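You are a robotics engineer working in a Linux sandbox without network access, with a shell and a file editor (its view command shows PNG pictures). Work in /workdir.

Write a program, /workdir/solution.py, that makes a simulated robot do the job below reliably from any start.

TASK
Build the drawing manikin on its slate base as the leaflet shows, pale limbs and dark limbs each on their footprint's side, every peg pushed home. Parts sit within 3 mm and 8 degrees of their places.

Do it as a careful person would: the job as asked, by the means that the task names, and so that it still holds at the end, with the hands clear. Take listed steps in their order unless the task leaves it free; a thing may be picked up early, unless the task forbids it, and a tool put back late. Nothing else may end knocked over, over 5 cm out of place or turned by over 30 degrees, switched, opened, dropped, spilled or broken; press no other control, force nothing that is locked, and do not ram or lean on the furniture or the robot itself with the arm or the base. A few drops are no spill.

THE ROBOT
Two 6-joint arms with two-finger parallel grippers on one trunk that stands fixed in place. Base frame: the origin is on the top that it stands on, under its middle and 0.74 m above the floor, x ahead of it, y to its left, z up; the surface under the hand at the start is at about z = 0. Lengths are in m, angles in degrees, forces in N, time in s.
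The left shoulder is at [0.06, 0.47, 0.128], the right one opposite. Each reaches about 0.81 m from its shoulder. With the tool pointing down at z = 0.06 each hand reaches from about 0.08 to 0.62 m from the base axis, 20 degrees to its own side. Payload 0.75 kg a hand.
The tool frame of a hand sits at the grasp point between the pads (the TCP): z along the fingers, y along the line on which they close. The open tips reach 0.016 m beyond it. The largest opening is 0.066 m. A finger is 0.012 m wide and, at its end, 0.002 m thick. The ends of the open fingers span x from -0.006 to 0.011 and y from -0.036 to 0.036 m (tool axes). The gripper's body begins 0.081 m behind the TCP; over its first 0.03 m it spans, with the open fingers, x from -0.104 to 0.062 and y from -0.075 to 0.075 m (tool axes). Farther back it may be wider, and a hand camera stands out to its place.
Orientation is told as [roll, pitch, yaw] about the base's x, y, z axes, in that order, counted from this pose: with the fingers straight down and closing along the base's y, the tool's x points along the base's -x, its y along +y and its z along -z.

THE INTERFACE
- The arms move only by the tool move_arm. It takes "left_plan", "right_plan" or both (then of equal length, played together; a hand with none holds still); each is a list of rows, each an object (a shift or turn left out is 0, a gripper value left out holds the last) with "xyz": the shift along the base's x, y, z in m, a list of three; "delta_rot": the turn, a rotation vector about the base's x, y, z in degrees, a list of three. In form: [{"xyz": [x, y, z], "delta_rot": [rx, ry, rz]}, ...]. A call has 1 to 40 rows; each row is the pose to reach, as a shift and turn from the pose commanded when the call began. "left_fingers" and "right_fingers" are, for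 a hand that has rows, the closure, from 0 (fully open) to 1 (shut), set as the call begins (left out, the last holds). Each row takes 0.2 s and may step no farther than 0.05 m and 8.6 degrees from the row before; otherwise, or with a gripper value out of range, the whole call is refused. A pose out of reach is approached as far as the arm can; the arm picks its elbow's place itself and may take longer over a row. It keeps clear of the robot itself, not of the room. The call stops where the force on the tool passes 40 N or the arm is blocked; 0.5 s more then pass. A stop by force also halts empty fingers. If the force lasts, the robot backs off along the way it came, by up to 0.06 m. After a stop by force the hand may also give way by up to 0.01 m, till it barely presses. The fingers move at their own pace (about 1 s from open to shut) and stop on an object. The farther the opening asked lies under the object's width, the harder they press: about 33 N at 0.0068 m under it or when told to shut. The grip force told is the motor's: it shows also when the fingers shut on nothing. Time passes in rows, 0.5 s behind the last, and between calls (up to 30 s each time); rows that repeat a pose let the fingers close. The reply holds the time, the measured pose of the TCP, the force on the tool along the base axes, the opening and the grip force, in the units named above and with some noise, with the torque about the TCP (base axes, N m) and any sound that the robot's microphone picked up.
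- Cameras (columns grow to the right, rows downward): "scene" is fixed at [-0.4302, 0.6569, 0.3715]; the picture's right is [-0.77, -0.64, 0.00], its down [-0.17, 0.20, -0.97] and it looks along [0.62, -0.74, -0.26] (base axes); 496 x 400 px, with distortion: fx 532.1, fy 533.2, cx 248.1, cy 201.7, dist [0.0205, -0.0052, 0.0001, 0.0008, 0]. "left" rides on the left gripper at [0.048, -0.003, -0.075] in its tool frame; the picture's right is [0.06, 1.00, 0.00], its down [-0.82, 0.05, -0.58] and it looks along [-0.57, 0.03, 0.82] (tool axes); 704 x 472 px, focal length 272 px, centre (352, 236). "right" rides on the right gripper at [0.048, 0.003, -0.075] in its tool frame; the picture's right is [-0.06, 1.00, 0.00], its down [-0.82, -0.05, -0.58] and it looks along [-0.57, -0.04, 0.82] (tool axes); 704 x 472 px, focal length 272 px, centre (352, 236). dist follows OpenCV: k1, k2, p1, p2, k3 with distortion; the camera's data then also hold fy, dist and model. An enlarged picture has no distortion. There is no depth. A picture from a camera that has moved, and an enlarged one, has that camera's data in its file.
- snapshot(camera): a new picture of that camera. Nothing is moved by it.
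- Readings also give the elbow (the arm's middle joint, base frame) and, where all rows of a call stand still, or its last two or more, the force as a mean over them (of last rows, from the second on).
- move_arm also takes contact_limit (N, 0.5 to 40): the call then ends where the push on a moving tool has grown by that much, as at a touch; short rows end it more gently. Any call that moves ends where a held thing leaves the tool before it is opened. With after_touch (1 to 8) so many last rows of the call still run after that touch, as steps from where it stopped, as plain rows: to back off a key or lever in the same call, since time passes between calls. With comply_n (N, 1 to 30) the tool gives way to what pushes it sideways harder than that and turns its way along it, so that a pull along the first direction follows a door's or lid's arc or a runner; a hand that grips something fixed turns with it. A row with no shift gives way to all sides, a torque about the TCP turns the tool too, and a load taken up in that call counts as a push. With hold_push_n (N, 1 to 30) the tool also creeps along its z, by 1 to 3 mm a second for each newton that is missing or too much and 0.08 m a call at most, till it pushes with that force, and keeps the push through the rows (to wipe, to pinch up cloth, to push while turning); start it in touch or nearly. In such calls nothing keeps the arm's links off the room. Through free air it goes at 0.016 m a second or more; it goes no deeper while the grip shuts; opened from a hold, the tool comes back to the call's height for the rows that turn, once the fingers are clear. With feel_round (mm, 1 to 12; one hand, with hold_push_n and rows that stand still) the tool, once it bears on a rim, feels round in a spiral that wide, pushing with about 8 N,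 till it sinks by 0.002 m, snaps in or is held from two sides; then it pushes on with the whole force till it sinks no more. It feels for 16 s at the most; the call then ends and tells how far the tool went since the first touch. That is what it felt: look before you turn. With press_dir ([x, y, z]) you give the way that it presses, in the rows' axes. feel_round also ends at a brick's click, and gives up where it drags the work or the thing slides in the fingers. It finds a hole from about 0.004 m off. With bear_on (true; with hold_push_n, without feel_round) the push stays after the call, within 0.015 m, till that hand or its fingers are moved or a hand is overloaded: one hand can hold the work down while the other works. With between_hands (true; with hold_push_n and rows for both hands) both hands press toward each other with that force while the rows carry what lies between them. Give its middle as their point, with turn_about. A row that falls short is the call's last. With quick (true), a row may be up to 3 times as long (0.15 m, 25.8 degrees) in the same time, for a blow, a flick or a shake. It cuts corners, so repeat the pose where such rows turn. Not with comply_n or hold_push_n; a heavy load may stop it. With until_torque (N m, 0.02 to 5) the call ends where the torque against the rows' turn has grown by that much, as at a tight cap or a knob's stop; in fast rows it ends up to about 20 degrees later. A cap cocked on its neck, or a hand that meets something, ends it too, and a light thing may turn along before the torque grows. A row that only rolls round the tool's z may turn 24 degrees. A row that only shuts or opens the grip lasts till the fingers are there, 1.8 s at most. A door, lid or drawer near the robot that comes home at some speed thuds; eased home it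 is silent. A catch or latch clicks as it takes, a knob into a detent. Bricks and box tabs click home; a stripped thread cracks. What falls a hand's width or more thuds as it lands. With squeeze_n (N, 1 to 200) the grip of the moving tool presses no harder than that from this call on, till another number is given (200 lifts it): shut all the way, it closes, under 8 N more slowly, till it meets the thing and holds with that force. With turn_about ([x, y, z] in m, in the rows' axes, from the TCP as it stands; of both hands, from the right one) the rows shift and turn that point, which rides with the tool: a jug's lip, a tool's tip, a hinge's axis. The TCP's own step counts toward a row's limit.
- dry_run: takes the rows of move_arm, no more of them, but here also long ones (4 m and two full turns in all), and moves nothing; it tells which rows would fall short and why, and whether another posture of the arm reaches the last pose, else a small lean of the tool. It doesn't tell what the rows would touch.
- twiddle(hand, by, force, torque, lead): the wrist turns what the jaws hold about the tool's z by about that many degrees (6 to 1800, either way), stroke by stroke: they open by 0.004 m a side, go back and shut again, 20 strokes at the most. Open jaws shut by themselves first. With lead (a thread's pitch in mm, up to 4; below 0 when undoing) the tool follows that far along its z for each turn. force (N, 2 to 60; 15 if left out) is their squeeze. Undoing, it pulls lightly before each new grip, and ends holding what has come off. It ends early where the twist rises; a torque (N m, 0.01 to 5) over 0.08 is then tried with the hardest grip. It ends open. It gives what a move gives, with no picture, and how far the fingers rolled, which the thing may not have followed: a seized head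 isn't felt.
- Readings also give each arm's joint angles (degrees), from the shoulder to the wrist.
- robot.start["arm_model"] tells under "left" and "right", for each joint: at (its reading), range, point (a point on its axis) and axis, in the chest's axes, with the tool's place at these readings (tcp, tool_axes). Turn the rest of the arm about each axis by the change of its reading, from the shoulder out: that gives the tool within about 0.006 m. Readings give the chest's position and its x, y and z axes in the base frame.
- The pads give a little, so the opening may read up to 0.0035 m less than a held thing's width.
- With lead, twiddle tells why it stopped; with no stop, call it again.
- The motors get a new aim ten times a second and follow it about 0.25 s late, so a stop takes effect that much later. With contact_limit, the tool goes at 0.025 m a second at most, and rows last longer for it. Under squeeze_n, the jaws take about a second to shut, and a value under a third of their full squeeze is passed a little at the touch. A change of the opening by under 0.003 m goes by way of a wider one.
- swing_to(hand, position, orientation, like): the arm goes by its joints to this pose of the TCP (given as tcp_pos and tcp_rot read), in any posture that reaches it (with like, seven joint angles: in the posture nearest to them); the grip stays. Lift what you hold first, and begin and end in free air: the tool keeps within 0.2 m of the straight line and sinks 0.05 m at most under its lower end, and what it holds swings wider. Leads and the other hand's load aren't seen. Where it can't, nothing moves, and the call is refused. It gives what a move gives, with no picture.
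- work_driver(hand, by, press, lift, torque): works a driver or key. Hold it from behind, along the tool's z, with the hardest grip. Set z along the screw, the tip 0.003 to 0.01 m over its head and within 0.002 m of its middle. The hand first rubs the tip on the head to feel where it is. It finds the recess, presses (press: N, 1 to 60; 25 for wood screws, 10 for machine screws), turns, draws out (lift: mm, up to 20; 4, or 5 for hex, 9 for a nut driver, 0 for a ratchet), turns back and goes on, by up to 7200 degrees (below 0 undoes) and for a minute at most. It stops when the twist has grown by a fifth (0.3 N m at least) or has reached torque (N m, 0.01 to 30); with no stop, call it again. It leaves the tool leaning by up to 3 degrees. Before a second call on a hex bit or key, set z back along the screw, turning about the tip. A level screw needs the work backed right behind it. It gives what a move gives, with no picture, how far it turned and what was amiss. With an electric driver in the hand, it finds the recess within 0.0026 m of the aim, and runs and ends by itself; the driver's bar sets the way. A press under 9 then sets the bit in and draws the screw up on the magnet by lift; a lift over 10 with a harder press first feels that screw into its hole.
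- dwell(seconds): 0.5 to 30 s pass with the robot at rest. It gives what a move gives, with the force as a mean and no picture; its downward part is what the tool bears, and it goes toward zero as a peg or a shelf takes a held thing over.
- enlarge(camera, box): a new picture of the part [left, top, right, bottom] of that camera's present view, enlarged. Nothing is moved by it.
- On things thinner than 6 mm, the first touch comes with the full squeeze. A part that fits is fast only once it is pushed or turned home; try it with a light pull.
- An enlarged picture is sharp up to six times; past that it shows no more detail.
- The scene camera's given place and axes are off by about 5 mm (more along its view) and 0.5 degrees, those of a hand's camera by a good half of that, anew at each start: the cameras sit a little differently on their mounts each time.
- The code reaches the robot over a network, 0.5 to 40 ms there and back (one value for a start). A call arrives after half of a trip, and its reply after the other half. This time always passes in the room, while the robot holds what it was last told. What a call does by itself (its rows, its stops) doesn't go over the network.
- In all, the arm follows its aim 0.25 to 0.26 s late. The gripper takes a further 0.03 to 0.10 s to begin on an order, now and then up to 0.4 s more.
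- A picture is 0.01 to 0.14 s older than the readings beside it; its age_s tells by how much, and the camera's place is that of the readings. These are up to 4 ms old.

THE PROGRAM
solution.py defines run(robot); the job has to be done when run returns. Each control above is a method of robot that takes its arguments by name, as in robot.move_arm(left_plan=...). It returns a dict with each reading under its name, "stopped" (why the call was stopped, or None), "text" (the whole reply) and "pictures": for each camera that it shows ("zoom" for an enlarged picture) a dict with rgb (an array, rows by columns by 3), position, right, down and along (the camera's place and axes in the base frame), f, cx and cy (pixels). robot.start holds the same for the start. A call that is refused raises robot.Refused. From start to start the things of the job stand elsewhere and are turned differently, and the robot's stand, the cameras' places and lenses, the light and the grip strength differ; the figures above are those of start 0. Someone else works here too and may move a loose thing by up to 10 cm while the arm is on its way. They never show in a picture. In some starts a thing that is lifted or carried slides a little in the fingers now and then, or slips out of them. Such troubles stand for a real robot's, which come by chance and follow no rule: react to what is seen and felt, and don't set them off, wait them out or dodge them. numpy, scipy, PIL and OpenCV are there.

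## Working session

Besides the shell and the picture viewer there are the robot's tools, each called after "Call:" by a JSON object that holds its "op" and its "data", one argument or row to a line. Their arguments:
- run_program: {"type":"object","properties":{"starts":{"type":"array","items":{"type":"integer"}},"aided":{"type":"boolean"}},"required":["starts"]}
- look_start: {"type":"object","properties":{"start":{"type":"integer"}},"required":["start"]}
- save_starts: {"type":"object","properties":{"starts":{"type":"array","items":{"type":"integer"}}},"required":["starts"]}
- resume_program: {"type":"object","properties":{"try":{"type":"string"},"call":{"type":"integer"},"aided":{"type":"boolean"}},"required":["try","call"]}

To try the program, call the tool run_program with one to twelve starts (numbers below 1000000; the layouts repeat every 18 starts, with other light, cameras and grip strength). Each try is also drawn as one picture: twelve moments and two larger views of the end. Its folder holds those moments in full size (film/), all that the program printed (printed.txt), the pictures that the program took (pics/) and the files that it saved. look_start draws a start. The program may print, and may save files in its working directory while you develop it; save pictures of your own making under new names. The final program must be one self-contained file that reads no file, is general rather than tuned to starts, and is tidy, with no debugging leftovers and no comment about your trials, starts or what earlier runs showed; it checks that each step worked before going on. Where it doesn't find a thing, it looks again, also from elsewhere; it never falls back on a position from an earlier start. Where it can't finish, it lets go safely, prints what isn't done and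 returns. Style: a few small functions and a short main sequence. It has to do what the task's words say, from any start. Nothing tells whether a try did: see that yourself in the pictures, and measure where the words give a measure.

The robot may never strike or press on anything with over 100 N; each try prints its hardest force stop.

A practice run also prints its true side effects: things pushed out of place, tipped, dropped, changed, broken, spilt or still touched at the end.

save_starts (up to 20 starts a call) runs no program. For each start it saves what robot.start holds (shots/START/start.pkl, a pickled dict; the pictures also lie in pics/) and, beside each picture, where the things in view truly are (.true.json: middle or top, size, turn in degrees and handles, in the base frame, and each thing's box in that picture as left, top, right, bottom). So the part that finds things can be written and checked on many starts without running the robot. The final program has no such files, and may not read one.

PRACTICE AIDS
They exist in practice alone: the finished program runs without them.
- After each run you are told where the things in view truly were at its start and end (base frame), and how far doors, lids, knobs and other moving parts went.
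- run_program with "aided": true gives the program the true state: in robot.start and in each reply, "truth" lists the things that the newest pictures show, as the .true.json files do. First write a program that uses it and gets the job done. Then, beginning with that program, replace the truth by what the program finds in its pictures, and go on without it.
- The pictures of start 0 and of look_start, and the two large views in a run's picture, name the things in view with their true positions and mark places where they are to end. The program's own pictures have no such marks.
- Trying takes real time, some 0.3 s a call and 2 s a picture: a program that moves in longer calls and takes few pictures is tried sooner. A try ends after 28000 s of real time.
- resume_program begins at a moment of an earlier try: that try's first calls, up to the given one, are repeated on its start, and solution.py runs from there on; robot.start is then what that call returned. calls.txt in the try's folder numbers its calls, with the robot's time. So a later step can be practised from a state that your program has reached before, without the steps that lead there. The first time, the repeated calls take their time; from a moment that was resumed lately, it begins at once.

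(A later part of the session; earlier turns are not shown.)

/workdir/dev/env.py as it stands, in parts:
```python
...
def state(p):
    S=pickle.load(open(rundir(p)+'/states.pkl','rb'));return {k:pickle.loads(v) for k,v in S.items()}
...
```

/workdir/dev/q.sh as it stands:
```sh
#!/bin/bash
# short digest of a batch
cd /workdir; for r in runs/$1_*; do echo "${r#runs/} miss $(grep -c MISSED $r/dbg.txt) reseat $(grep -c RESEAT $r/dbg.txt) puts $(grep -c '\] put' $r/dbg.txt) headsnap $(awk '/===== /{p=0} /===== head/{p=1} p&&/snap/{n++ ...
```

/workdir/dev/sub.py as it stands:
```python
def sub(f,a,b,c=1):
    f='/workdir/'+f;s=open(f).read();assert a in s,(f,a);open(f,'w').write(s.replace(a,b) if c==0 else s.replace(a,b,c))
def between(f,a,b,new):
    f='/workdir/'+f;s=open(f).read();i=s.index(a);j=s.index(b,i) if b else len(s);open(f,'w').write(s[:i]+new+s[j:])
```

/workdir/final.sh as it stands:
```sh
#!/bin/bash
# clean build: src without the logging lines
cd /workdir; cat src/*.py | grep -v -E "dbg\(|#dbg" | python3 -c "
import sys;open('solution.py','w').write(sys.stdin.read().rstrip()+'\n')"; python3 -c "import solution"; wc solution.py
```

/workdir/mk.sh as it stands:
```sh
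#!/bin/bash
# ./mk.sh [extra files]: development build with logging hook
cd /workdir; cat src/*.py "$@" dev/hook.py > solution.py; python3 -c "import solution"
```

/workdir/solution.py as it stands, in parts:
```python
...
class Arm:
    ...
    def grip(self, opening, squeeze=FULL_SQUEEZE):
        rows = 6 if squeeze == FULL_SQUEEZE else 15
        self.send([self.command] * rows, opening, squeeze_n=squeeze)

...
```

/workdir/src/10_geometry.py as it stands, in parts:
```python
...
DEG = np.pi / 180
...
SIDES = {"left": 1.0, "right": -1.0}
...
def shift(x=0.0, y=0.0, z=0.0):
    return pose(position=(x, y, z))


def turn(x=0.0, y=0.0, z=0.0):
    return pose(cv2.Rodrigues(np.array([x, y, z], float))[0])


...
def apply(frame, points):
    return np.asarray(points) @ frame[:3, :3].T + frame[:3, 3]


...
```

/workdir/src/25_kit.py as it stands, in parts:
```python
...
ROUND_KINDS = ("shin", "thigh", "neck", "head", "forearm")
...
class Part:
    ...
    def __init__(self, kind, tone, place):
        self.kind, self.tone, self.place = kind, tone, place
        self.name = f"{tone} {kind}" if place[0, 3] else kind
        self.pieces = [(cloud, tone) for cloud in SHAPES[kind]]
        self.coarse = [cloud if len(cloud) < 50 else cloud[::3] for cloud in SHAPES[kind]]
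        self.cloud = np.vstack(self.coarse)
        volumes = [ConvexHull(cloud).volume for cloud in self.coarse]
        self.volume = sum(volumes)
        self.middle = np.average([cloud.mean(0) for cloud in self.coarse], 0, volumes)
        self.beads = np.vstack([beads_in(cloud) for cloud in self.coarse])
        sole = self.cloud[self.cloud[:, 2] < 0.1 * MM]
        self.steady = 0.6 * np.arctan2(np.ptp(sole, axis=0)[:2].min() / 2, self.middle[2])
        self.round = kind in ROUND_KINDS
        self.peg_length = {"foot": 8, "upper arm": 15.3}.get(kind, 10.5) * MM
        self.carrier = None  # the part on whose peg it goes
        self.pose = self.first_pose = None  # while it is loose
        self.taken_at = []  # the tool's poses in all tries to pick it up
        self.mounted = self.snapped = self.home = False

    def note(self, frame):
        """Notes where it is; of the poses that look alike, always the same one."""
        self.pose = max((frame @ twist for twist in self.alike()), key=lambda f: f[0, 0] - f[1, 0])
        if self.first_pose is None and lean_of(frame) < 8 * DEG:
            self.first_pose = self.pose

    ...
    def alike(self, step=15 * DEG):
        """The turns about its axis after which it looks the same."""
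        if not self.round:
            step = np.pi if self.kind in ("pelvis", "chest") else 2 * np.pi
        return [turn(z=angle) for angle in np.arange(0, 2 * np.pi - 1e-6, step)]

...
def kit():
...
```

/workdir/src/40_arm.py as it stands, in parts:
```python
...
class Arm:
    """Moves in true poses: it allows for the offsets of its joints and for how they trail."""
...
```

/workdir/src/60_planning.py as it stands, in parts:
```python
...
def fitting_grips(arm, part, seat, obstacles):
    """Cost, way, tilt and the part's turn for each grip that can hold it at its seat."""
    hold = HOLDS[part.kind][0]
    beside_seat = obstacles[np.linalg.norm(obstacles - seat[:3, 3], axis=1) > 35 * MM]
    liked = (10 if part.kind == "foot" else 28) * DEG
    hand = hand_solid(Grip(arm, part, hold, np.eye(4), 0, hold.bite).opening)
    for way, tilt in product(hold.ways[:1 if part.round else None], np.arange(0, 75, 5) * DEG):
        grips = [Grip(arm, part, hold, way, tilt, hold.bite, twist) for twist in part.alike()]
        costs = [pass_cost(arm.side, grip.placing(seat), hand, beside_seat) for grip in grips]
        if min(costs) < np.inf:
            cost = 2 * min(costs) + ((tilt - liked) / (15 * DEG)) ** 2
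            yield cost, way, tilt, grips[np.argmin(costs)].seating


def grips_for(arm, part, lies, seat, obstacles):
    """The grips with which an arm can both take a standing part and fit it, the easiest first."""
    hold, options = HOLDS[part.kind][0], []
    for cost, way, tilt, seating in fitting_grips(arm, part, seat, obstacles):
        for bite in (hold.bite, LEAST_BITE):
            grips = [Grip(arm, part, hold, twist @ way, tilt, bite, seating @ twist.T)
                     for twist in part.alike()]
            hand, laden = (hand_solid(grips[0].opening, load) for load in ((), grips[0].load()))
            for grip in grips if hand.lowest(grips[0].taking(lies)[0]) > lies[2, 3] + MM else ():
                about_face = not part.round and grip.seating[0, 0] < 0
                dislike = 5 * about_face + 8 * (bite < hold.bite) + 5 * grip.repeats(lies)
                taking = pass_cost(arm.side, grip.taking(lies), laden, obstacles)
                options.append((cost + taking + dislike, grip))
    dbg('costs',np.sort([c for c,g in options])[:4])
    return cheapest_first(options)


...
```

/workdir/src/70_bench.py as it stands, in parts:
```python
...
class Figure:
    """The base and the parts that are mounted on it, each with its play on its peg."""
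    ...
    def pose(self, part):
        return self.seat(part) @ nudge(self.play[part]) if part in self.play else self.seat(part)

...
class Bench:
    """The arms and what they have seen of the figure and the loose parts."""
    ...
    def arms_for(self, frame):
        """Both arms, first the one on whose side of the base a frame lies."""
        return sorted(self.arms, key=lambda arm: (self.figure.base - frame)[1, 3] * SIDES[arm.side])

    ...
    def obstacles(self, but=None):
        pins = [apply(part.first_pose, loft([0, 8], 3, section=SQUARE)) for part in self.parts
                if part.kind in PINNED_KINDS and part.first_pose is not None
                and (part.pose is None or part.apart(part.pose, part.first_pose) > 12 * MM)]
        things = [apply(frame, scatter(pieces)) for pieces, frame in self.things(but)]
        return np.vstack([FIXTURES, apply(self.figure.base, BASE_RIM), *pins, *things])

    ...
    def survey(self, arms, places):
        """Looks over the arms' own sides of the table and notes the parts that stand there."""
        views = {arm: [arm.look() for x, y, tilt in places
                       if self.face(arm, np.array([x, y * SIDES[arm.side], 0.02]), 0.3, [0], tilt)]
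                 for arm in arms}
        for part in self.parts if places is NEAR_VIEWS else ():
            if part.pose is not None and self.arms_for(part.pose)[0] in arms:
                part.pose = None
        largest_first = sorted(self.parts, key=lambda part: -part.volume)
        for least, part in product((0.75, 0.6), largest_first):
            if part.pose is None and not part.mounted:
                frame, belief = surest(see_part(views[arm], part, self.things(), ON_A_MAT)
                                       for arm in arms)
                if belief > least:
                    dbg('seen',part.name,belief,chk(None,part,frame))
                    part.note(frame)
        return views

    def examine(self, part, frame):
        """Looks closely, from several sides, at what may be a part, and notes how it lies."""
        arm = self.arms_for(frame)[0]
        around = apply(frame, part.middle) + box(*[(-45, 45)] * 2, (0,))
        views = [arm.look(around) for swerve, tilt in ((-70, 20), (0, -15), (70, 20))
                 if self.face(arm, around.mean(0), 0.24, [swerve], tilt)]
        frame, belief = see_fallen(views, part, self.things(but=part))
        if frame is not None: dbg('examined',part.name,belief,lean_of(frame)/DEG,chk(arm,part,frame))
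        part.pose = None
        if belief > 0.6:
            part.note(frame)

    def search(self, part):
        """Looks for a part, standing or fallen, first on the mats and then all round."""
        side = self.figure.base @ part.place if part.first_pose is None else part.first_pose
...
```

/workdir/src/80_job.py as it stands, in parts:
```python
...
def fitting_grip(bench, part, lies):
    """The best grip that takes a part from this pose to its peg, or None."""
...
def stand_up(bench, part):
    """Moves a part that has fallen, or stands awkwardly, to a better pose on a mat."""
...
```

```bash
cd /workdir && cp solution.py bak/solution_046_clean.py && python3 - <<'E'
exec(open('dev/sub.py').read())
sub('src/25_kit.py','''        self.round = kind in ROUND_KINDS
''','''        self.round = kind in ROUND_KINDS
        self.spins = self.alike()[:None if self.round else 1]  # the turns in which it is fitted
''')
sub('src/25_kit.py','''        """Notes where it is; of the poses that look alike, always the same one."""
        self.pose = max((frame @ twist for twist in self.alike()), key=lambda f: f[0, 0] - f[1, 0])
''','''        """Notes where it is; of the poses that look alike, the one that has turned least."""
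        facing = (1, -1, 0) if self.pose is None else self.pose[:3, 0]
        self.pose = max((frame @ twist for twist in self.alike()), key=lambda f: f[:3, 0] @ facing)
''')
sub('src/60_planning.py','hold.bite, twist) for twist in part.alike()]','hold.bite, twist) for twist in part.spins]')
sub('src/60_planning.py','''                     for twist in part.alike()]''','''                     for twist in part.spins]''')
sub('src/60_planning.py','''                about_face = not part.round and grip.seating[0, 0] < 0
                dislike = 5 * about_face + 8 * (bite''','''                dislike = 8 * (bite''')
sub('src/70_bench.py','''        part.pose = None
        if belief > 0.6:
            part.note(frame)
''','''        if belief > 0.6:
            part.note(frame)
        else:
            part.pose = None
''')
E
./mk.sh; grep -n "JOINT_RANGE =" -A2 src/10*
```

```text
90:JOINT_RANGE = np.radians([[-170, -100, 20, -170, 12, -170], [170, 67, 172, 170, 122, 170]])
91-
92-
```

Call:
{"op": "run_program", "data": {
  "starts": [148,149,123,131,121,125]
}}

```text
start 148: the program ran to its end; ended at 953 s after 668 calls; force stops 0; side effects: none; picture: runs/047_start148/film.png
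truly, at the start (base frame, m): manikin base middle [0.17, 0.041, 0.015], turned -73.0 degrees; pale manikin upper arm middle [0.1, 0.257, 0.022], turned 89.0 degrees; pale manikin forearm middle [0.153, 0.182, 0.042], turned -91.0 degrees; pale manikin hand middle [0.045, 0.257, 0.028], turned -91.0 degrees; dark manikin upper arm middle [0.148, -0.207, 0.022], turned -83.0 degrees; dark manikin hand middle [0.093, -0.213, 0.028], turned 97.0 degrees; manikin pelvis middle [0.207, 0.321, 0.039], turned -91.0 degrees; pale manikin foot middle [0.033, 0.19, 0.027], turned -91.0 degrees; pale manikin shin middle [0.17, 0.246, 0.051], turned -91.0 degrees; pale manikin thigh middle [0.218, 0.185, 0.053], turned -91.0 degrees; dark manikin foot middle [0.075, -0.147, 0.027], turned -83.0 degrees; dark manikin shin middle [0.216, -0.19, 0.051], turned -83.0 degrees; dark manikin thigh middle [0.258, -0.124, 0.053], turned -83.0 degrees; manikin chest middle [0.26, -0.26, 0.045], turned 7.0 degrees; manikin neck middle [0.047, 0.33, 0.023], turned -91.0 degrees; manikin head middle [0.102, -0.285, 0.031], turned -83.0 degrees
truly, at the end (base frame, m): manikin base middle [0.17, 0.041, 0.015], turned -73.0 degrees; pale manikin upper arm middle [0.15, 0.107, 0.303], turned 107.0 degrees; pale manikin forearm middle [0.141, 0.135, 0.338], turned -32.0 degrees; pale manikin hand middle [0.142, 0.133, 0.38], turned -72.0 degrees; dark manikin upper arm middle [0.191, -0.024, 0.303], turned -73.0 degrees; dark manikin forearm middle [0.199, -0.052, 0.338], turned -101.0 degrees; dark manikin hand middle [0.199, -0.05, 0.38], turned 106.0 degrees; manikin pelvis middle [0.17, 0.041, 0.231], turned -73.0 degrees; pale manikin foot middle [0.155, 0.054, 0.04], turned -73.0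 degrees; pale manikin shin middle [0.165, 0.057, 0.09], turned -91.0 degrees; pale manikin thigh middle [0.165, 0.057, 0.167], turned -97.0 degrees; dark manikin foot middle [0.165, 0.022, 0.04], turned -73.0 degrees; dark manikin shin middle [0.175, 0.025, 0.09], turned -34.0 degrees; dark manikin thigh middle [0.175, 0.025, 0.167], turned -17.0 degrees; manikin chest middle [0.17, 0.041, 0.287], turned -73.0 degrees; manikin neck middle [0.17, 0.041, 0.327], turned 136.0 degrees
the dark foot is not where it was

start 149: the program ran to its end; ended at 872 s after 636 calls; force stops 0; side effects: none; picture: runs/047_start149/film.png
truly, at the start (base frame, m): manikin base middle [0.18, 0.04, 0.015], turned -102.0 degrees; pale manikin upper arm middle [0.09, 0.264, 0.022], turned 95.0 degrees; pale manikin forearm middle [0.151, 0.195, 0.042], turned -85.0 degrees; pale manikin hand middle [0.035, 0.258, 0.028], turned -85.0 degrees; dark manikin upper arm middle [0.15, -0.192, 0.022], turned -83.0 degrees; dark manikin forearm middle [0.196, -0.112, 0.042], turned -83.0 degrees; dark manikin hand middle [0.095, -0.197, 0.028], turned 97.0 degrees; pale manikin foot middle [0.031, 0.19, 0.027], turned -85.0 degrees; pale manikin shin middle [0.16, 0.261, 0.051], turned -85.0 degrees; pale manikin thigh middle [0.215, 0.205, 0.053], turned -85.0 degrees; dark manikin foot middle [0.077, -0.132, 0.027], turned -83.0 degrees; dark manikin shin middle [0.218, -0.175, 0.051], turned -83.0 degrees; dark manikin thigh middle [0.261, -0.11, 0.053], turned -83.0 degrees; manikin chest middle [0.262, -0.246, 0.045], turned 7.0 degrees; manikin neck middle [0.029, 0.331, 0.023], turned -85.0 degrees; manikin head middle [0.103, -0.269, 0.031], turned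 -83.0 degrees
truly, at the end (base frame, m): manikin base middle [0.18, 0.04, 0.015], turned -102.0 degrees; pale manikin upper arm middle [0.194, 0.107, 0.303], turned 78.0 degrees; pale manikin forearm middle [0.201, 0.136, 0.338], turned -100.0 degrees; pale manikin hand middle [0.2, 0.134, 0.38], turned -102.0 degrees; dark manikin upper arm middle [0.165, -0.027, 0.303], turned -102.0 degrees; dark manikin forearm middle [0.159, -0.055, 0.338], turned -105.0 degrees; dark manikin hand middle [0.159, -0.053, 0.38], turned 78.0 degrees; manikin pelvis middle [0.18, 0.04, 0.231], turned -102.0 degrees; pale manikin foot middle [0.174, 0.059, 0.04], turned -103.0 degrees; pale manikin shin middle [0.183, 0.057, 0.09], turned -99.0 degrees; pale manikin thigh middle [0.183, 0.057, 0.167], turned -83.0 degrees; dark manikin foot middle [0.166, 0.026, 0.04], turned -102.0 degrees; dark manikin shin middle [0.176, 0.024, 0.09], turned -68.0 degrees; dark manikin thigh middle [0.176, 0.024, 0.167], turned -85.0 degrees; manikin chest middle [0.18, 0.04, 0.287], turned -102.0 degrees; manikin neck middle [0.18, 0.04, 0.327], turned 97.0 degrees

start 123: the program ran to its end; ended at 964 s after 733 calls; force stops 0; side effects: none; picture: runs/047_start123/film.png
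truly, at the start (base frame, m): manikin base middle [0.214, -0.057, 0.015], turned -52.0 degrees; pale manikin upper arm middle [0.099, 0.215, 0.022], turned 85.0 degrees; pale manikin forearm middle [0.148, 0.137, 0.042], turned -95.0 degrees; pale manikin hand middle [0.044, 0.218, 0.028], turned -95.0 degrees; dark manikin upper arm middle [0.121, -0.275, 0.022], turned -90.0 degrees; dark manikin forearm middle [0.176, -0.201, 0.042], turned -90.0 degrees; dark manikin hand middle [0.066, -0.273, 0.028], turned 90.0 degrees; manikin pelvis middle [0.209, 0.272, 0.039], turned -95.0 degrees; pale manikin foot middle [0.028, 0.152, 0.027], turned -95.0 degrees; pale manikin shin middle [0.168, 0.2, 0.051], turned -95.0 degrees; pale manikin thigh middle [0.213, 0.136, 0.053], turned -95.0 degrees; dark manikin foot middle [0.056, -0.206, 0.027], turned -90.0 degrees; dark manikin shin middle [0.191, -0.266, 0.051], turned -90.0 degrees; dark manikin thigh middle [0.241, -0.206, 0.053], turned -90.0 degrees; manikin chest middle [0.226, -0.341, 0.045], turned 0.0 degrees; manikin neck middle [0.05, 0.29, 0.023], turned -95.0 degrees
truly, at the end (base frame, m): manikin base middle [0.214, -0.057, 0.015], turned -52.0 degrees; pale manikin upper arm middle [0.172, -0.003, 0.303], turned 128.0 degrees; pale manikin forearm middle [0.154, 0.019, 0.338], turned -82.0 degrees; pale manikin hand middle [0.155, 0.018, 0.38], turned -51.0 degrees; dark manikin upper arm middle [0.257, -0.111, 0.303], turned -52.0 degrees; dark manikin forearm middle [0.275, -0.134, 0.338], turned -104.0 degrees; dark manikin hand middle [0.273, -0.132, 0.38], turned 127.0 degrees; manikin pelvis middle [0.214, -0.057, 0.231], turned -52.0 degrees; pale manikin foot middle [0.196, -0.05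, 0.04], turned -51.0 degrees; pale manikin shin middle [0.204, -0.044, 0.09], turned -87.0 degrees; pale manikin thigh middle [0.204, -0.044, 0.167], turned -75.0 degrees; dark manikin foot middle [0.217, -0.077, 0.04], turned -52.0 degrees; dark manikin shin middle [0.225, -0.071, 0.09], turned -23.0 degrees; dark manikin thigh middle [0.225, -0.071, 0.167], turned -9.0 degrees; manikin chest middle [0.214, -0.057, 0.287], turned -52.0 degrees; manikin neck middle [0.214, -0.057, 0.327], turned 35.0 degrees

start 131: the program ran to its end; ended at 1286 s after 835 calls; force stops 0; side effects: none; picture: runs/047_start131/film.png
truly, at the start (base frame, m): manikin base middle [0.18, 0.04, 0.015], turned -102.0 degrees; pale manikin upper arm middle [0.09, 0.264, 0.022], turned 95.0 degrees; pale manikin forearm middle [0.151, 0.195, 0.042], turned -85.0 degrees; pale manikin hand middle [0.035, 0.258, 0.028], turned -85.0 degrees; dark manikin upper arm middle [0.15, -0.192, 0.022], turned -83.0 degrees; dark manikin forearm middle [0.196, -0.112, 0.042], turned -83.0 degrees; dark manikin hand middle [0.095, -0.197, 0.028], turned 97.0 degrees; pale manikin foot middle [0.031, 0.19, 0.027], turned -85.0 degrees; pale manikin shin middle [0.16, 0.261, 0.051], turned -85.0 degrees; pale manikin thigh middle [0.215, 0.205, 0.053], turned -85.0 degrees; dark manikin foot middle [0.077, -0.132, 0.027], turned -83.0 degrees; dark manikin shin middle [0.218, -0.175, 0.051], turned -83.0 degrees; dark manikin thigh middle [0.261, -0.11, 0.053], turned -83.0 degrees; manikin chest middle [0.262, -0.246, 0.045], turned 7.0 degrees; manikin neck middle [0.029, 0.331, 0.023], turned -85.0 degrees; manikin head middle [0.103, -0.269, 0.031], turned -83.0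 degrees
truly, at the end (base frame, m): manikin base middle [0.18, 0.04, 0.015], turned -102.0 degrees; pale manikin upper arm middle [0.194, 0.107, 0.303], turned 78.0 degrees; pale manikin forearm middle [0.201, 0.135, 0.338], turned -104.0 degrees; pale manikin hand middle [0.2, 0.133, 0.38], turned -102.0 degrees; dark manikin upper arm middle [0.165, -0.027, 0.303], turned -102.0 degrees; dark manikin forearm middle [0.159, -0.056, 0.338], turned -105.0 degrees; dark manikin hand middle [0.159, -0.053, 0.38], turned 77.0 degrees; manikin pelvis middle [0.18, 0.04, 0.231], turned -102.0 degrees; pale manikin foot middle [0.174, 0.059, 0.04], turned -103.0 degrees; pale manikin shin middle [0.183, 0.057, 0.09], turned -97.0 degrees; pale manikin thigh middle [0.183, 0.057, 0.167], turned -78.0 degrees; dark manikin foot middle [0.166, 0.026, 0.04], turned -102.0 degrees; dark manikin shin middle [0.176, 0.024, 0.09], turned -73.0 degrees; dark manikin thigh middle [0.176, 0.023, 0.167], turned -53.0 degrees; manikin chest middle [0.18, 0.04, 0.287], turned -102.0 degrees; manikin neck middle [0.18, 0.04, 0.327], turned 180.0 degrees
stopped in row 1 (right hand): the held thing left the tool; the commanded pose is now the measured one
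stopped in row 1 (left hand): the held thing left the tool; the commanded pose is now the measured one

start 121: the program ran to its end; ended at 954 s after 690 calls; force stops 0; side effects: none; picture: runs/047_start121/film.png
truly, at the start (base frame, m): manikin base middle [0.158, -0.014, 0.015], turned -71.0 degrees; pale manikin upper arm middle [0.141, 0.25, 0.022], turned 91.0 degrees; pale manikin forearm middle [0.197, 0.177, 0.042], turned -89.0 degrees; pale manikin hand middle [0.086, 0.247, 0.028], turned -89.0 degrees; dark manikin upper arm middle [0.093, -0.253, 0.022], turned -85.0 degrees; dark manikin forearm middle [0.141, -0.175, 0.042], turned -85.0 degrees; dark manikin hand middle [0.038, -0.256, 0.028], turned 95.0 degrees; manikin pelvis middle [0.245, 0.317, 0.039], turned -89.0 degrees; pale manikin foot middle [0.077, 0.18, 0.027], turned -89.0 degrees; pale manikin shin middle [0.211, 0.242, 0.051], turned -89.0 degrees; pale manikin thigh middle [0.262, 0.183, 0.053], turned -89.0 degrees; dark manikin foot middle [0.022, -0.19, 0.027], turned -85.0 degrees; dark manikin shin middle [0.162, -0.238, 0.051], turned -85.0 degrees; dark manikin thigh middle [0.206, -0.174, 0.053], turned -85.0 degrees; manikin chest middle [0.203, -0.31, 0.045], turned 5.0 degrees; manikin neck middle [0.085, 0.32, 0.023], turned -89.0 degrees
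truly, at the end (base frame, m): manikin base middle [0.157, -0.014, 0.015], turned -71.0 degrees; pale manikin upper arm middle [0.135, 0.051, 0.303], turned 109.0 degrees; pale manikin forearm middle [0.126, 0.079, 0.338], turned -101.0 degrees; pale manikin hand middle [0.127, 0.077, 0.38], turned -71.0 degrees; dark manikin upper arm middle [0.18, -0.079, 0.303], turned -71.0 degrees; dark manikin forearm middle [0.189, -0.107, 0.338], turned -92.0 degrees; dark manikin hand middle [0.188, -0.104, 0.38], turned 108.0 degrees; manikin pelvis middle [0.157, -0.014, 0.231], turned -71.0 degrees; pale manikin foot middle [0.142, -0.001, 0.04], turned -71.0 degrees; pale manikin shin middle [0.152, 0.002, 0.09], turned -108.0 degrees; pale manikin thigh middle [0.152, 0.002, 0.167], turned -123.0 degrees; dark manikin foot middle [0.154, -0.033, 0.04], turned -71.0 degrees; dark manikin shin middle [0.163, -0.03, 0.09], turned -48.0 degrees; dark manikin thigh middle [0.163, -0.03, 0.167], turned -20.0 degrees; manikin chest middle [0.157, -0.014, 0.287], turned -71.0 degrees; manikin neck middle [0.157, -0.014, 0.327], turned 19.0 degrees

start 125: the program ran to its end; ended at 1002 s after 710 calls; force stops 0; side effects: none; picture: runs/047_start125/film.png
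truly, at the start (base frame, m): manikin base middle [0.167, 0.028, 0.015], turned -88.0 degrees; pale manikin forearm middle [0.17, 0.208, 0.042], turned -80.0 degrees; pale manikin hand middle [0.049, 0.26, 0.028], turned -80.0 degrees; dark manikin upper arm middle [0.1, -0.173, 0.022], turned -88.0 degrees; dark manikin forearm middle [0.153, -0.098, 0.042], turned -88.0 degrees; dark manikin hand middle [0.045, -0.173, 0.028], turned 92.0 degrees; manikin pelvis middle [0.195, 0.355, 0.039], turned -80.0 degrees; pale manikin foot middle [0.051, 0.192, 0.027], turned -80.0 degrees; pale manikin shin middle [0.174, 0.275, 0.051], turned -80.0 degrees; pale manikin thigh middle [0.234, 0.224, 0.053], turned -80.0 degrees; dark manikin foot middle [0.033, -0.106, 0.027], turned -88.0 degrees; dark manikin shin middle [0.17, -0.162, 0.051], turned -88.0 degrees; dark manikin thigh middle [0.218, -0.101, 0.053], turned -88.0 degrees; manikin chest middle [0.207, -0.236, 0.045], turned 2.0 degrees; manikin neck middle [0.037, 0.332, 0.023], turned -80.0 degrees; manikin head middle [0.047, -0.246, 0.031], turned -88.0 degrees
truly, at the end (base frame, m): manikin base middle [0.167, 0.028, 0.015], turned -88.0 degrees; pale manikin upper arm middle [0.165, 0.097, 0.303], turned 92.0 degrees; pale manikin forearm middle [0.164, 0.126, 0.338], turned -72.0 degrees; pale manikin hand middle [0.164, 0.123, 0.38], turned -88.0 degrees; dark manikin upper arm middle [0.17, -0.041, 0.303], turned -88.0 degrees; dark manikin forearm middle [0.171, -0.07, 0.338], turned -64.0 degrees; dark manikin hand middle [0.171, -0.068, 0.38], turned 92.0 degrees; manikin pelvis middle [0.167, 0.028, 0.231], turned -88.0 degrees; pale manikin foot middle [0.156, 0.044, 0.04], turned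 -89.0 degrees; pale manikin shin middle [0.166, 0.045, 0.09], turned -95.0 degrees; pale manikin thigh middle [0.166, 0.045, 0.167], turned -86.0 degrees; dark manikin foot middle [0.158, 0.01, 0.04], turned -88.0 degrees; dark manikin shin middle [0.168, 0.011, 0.09], turned -73.0 degrees; dark manikin thigh middle [0.168, 0.011, 0.167], turned -77.0 degrees; manikin chest middle [0.167, 0.028, 0.287], turned -88.0 degrees; manikin neck middle [0.167, 0.028, 0.327], turned 173.0 degrees
stopped in row 12 (left hand): the held thing left the tool; the commanded pose is now the measured one
```

```bash
cd /workdir && export OMP_NUM_THREADS=1; dev/q.sh 047; grep -B7 -A3 "TROUBLE" runs/047_start131/dbg.txt | grep -v -E "route|locate|costs" | cut -c1-140
cat > /tmp/w.py <<'E'
exec(open('/workdir/dev/env.py').read())
import collections,time
def dbg(*a): pass
def within_reach(*a): return True
class Done(Exception): pass
def take(bench,grip): raise Done()
rng=np.random.default_rng(1);C=collections.Counter();t0=time.time()
name=sys.argv[1]
for r in sorted(glob.glob('/workdir/runs/044*')):
    T=open(r+'/dbg.txt').read();k=int(re.search(r'===== %s (\d+)'%name,T).group(1));S=state(r)[k]
    for trial in range(3):
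        b=Bench.__new__(Bench);b.parts=kit();b.arms=[]
        for s in SIDES: a=Arm.__new__(Arm);a.side=s;b.arms.append(a)
        for p,d in zip(b.parts,S['parts']): vars(p).update(d)
        b.figure=Figure(b.parts,S['base']);p=[x for x in b.parts if x.name==name][0];O=b.obstacles(but=p);O=O[O[:,2]<.08]
        st=np.array([o.first_pose[:2,3] for o in b.parts if o.first_pose is not None and b.arms_for(o.first_pose)[0] is b.arms_for(p.pose)[0]]);H=ConvexHull(st).equations
        for _ in range(999):
            d=rng.uniform(.05,.1);a=rng.uniform(0,6.28);P=shift(d*np.cos(a),d*np.sin(a))@p.pose@turn(z=rng.uniform(-25,25)*DEG)
            c=apply(P,p.cloud)[:,:2]
            if (H[:,:2]@P[:2,3]+H[:,2]).max()<.015 and np.linalg.norm(O[:,None,:2]-c[None,::3],axis=2).min()>.008: break
        p.pose=P
        if fitting_grip(b,p,P) is not None: C['direct']+=1;continue
        try: stand_up(b,p)
        except Done: C['relay']+=1
        except Trouble:
            p.pose=P@turn(z=np.pi);C['none, about-face %s'%(fitting_grip(b,p,p.pose) is not None)]+=1
    if time.time()-t0>450: break
print(name,dict(C))
E
(python3 /tmp/w.py chest > /tmp/o1.txt 2>&1 &); python3 /tmp/w.py pelvis; sleep 45; cat /tmp/o1.txt
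```

```text
047_start121 miss 0 reseat 0 puts 1 headsnap 1 real 1047.42 cpu 166.78
047_start123 miss 0 reseat 0 puts 1 headsnap 1 real 1028.15 cpu 169.74
047_start125 miss 0 reseat 1 puts 0 headsnap 1 real 1108.12 cpu 191.54
047_start131 miss 0 reseat 0 puts 3 headsnap 1 real 1297.91 cpu 279.62
047_start148 miss 0 reseat 0 puts 0 headsnap 1 real 1056.26 cpu 190.23
047_start149 miss 0 reseat 0 puts 0 headsnap 1 real 959.84 cpu 151.89
[302] grasp err [ 0.71  0.18 -0.52  0.16 -0.29 -0.15]
[303] width 36.20 38.00
[305] NOTE move_arm {'stopped': 'stopped in row 1 (right hand): the held thing left the tool; the commanded pose is now the measured one', '
[305] TROUBLE stopped in row 1 (right hand): the held thing left the tool; the commanded pose is now the measured one
[314] check [ 0.24 -0.22 -0.19 -0.1   0.08  0.02] 0.87 0.88  pp(-0.2,-0.1,0.1,0.0)
--
[483] grasp err [-0.54 -0.37  0.09  0.2   0.06  0.03]
[484] width 22.40 24.00
[486] NOTE move_arm {'stopped': 'stopped in row 1 (left hand): the held thing left the tool; the commanded pose is now the measured one', 's
[486] TROUBLE stopped in row 1 (left hand): the held thing left the tool; the commanded pose is now the measured one
[494] check [ 0.34 -0.12 -0.09 -0.16  0.08 -0.19] 0.86 0.87  pp(0.0,-0.1,0.1,-0.2) pc(-0.1,-0.1,-0.0,-0.0)
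[494] ===== pale upper arm 494
pelvis {'direct': 35, 'relay': 1}
chest {'direct': 36}
```

```bash
cd /workdir && python3 - <<'E'
import glob,cv2,numpy as np,os
ims=[]
for r in ('046_start148','046_start149'):
    L=[l.split() for l in open(f'runs/{r}/calls.txt')];s=''.join(l[3][0] for l in L)
    E=[i for i,c in enumerate(s) if c=='e']
    F=[f for f in sorted(glob.glob(f'runs/{r}/pics/*.png'),key=lambda f:int(os.path.basename(f).split('_')[0])) if not os.path.basename(f).startswith('000')]
    i=s.index('memememememe',280);k=E.index(i+1)
    j=s.index('d');k0=max(n for n,e in enumerate(E) if e<j)-7
    ims+=[cv2.resize(cv2.imread(F[x]),(470,315)) for x in (k0+2,k+2)]
cv2.imwrite('/tmp/a.png',np.vstack([np.hstack(ims[:2]),np.hstack(ims[2:])]))
E
```

```text
(no output)
```

View /tmp/a.png

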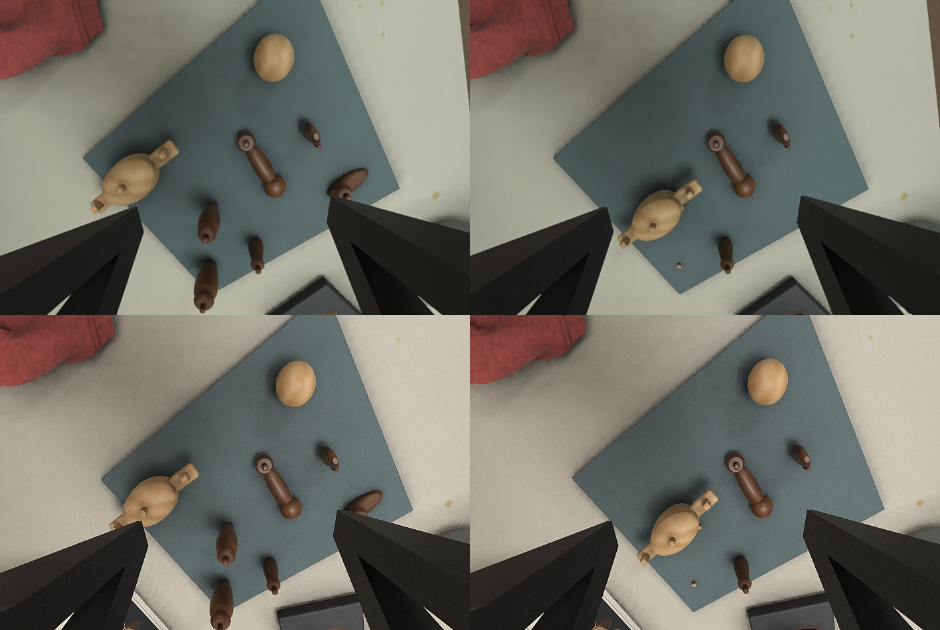

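```bash
cd /workdir && cat rs.sh; grep "===== chest" runs/047_start149/dbg.txt; cat > dev/x9.py <<'E'

_fetch=fetch
def fetch(bench,part):
    if part.kind=='chest' and not part.taken_at: stand_up(bench,part)
    if part.kind=='neck': raise ZeroDivisionError
    return _fetch(bench,part)
E
```

```text
#!/bin/bash
# ./rs.sh run call [extra]: development build that resumes from a kept state
cd /workdir; python3 -c "
import pickle,base64
print('_RESUME=(%d,%r)'%($2,base64.b64encode(pickle.load(open('runs/$1/states.pkl','rb'))[$2])))" > /tmp/resume.py; shift; shift; ./mk.sh /tmp/resume.py "$@"
[289] ===== chest 289
```

```bash
cd /workdir && cp -r src bak/src_047 && ./rs.sh 047_start149 289 dev/x9.py
```

```text
(no output)
```

Call:
{"op": "resume_program", "data": {
  "try": "047_start149",
  "call": 289
}}

```text
start 149: the program ran to its end; ended at 505 s after 75 calls; force stops 0; side effects: none; picture: runs/048_start149/film.png
truly, at the start (base frame, m): manikin base middle [0.18, 0.04, 0.015], turned -102.0 degrees; pale manikin upper arm middle [0.09, 0.264, 0.022], turned 95.0 degrees; pale manikin forearm middle [0.151, 0.195, 0.042], turned -85.0 degrees; pale manikin hand middle [0.035, 0.258, 0.028], turned -85.0 degrees; dark manikin upper arm middle [0.15, -0.192, 0.022], turned -83.0 degrees; dark manikin forearm middle [0.196, -0.112, 0.042], turned -83.0 degrees; dark manikin hand middle [0.095, -0.197, 0.028], turned 97.0 degrees; pale manikin foot middle [0.031, 0.19, 0.027], turned -85.0 degrees; pale manikin shin middle [0.16, 0.261, 0.051], turned -85.0 degrees; pale manikin thigh middle [0.215, 0.205, 0.053], turned -85.0 degrees; dark manikin foot middle [0.077, -0.132, 0.027], turned -83.0 degrees; dark manikin shin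 middle [0.218, -0.175, 0.051], turned -83.0 degrees; dark manikin thigh middle [0.261, -0.11, 0.053], turned -83.0 degrees; manikin chest middle [0.262, -0.246, 0.045], turned 7.0 degrees; manikin neck middle [0.029, 0.331, 0.023], turned -85.0 degrees; manikin head middle [0.103, -0.269, 0.031], turned -83.0 degrees
truly, at the end (base frame, m): manikin base middle [0.18, 0.04, 0.015], turned -102.0 degrees; pale manikin upper arm middle [0.09, 0.264, 0.022], turned 95.0 degrees; pale manikin forearm middle [0.151, 0.195, 0.042], turned -85.0 degrees; pale manikin hand middle [0.035, 0.258, 0.028], turned -85.0 degrees; dark manikin upper arm middle [0.15, -0.192, 0.022], turned -83.0 degrees; dark manikin forearm middle [0.196, -0.112, 0.042], turned -83.0 degrees; dark manikin hand middle [0.095, -0.197, 0.028], turned 97.0 degrees; manikin pelvis middle [0.18, 0.04, 0.231], turned -102.0 degrees; pale manikin foot middle [0.174, 0.059, 0.04], turned -103.0 degrees; pale manikin shin middle [0.183, 0.057, 0.09], turned -99.0 degrees; pale manikin thigh middle [0.183, 0.057, 0.167], turned -83.0 degrees; dark manikin foot middle [0.166, 0.026, 0.04], turned -102.0 degrees; dark manikin shin middle [0.176, 0.024, 0.09], turned -68.0 degrees; dark manikin thigh middle [0.176, 0.024, 0.167], turned -85.0 degrees; manikin chest middle [0.18, 0.04, 0.287], turned -102.0 degrees; manikin neck middle [0.029, 0.331, 0.023], turned -85.0 degrees
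raceback (most recent call last):
  File "solution.py", line 2023, in run
    _START[0]=_slim(proxy.start);_run(proxy)
                                 ~~~~^^^^^^^
  File "solution.py", line 1925, in run
    persist(robot, bench, get_ready, build)
    ~~~~~~~^^^^^^^^^^^^^^^^^^^^^^^^^^^^^^^^
  File "solution.py", line 1915, in persist
    step(bench)
    ~~~~^^^^^^^
  File "solution.py", line 1894, in build
    grip = fetch(bench, part)
  File "solution.py", line 1935, in fetch
    if part.kind=='neck': raise ZeroDivisionError
                          ^^^^^^^^^^^^^^^^^^^^^^^
ZeroDivisionError
```

```bash
cd /workdir && ./final.sh && awk 'length>100' solution.py | wc -l; grep -c -E "dbg|open\(|pickle|truth|_RESUME" solution.py; cp solution.py bak/solution_049_clean.py; ls runs | grep -c -E "start2[01][0-9]$"
```

```text
 1905 11413 90433 solution.py
0
0
0
```

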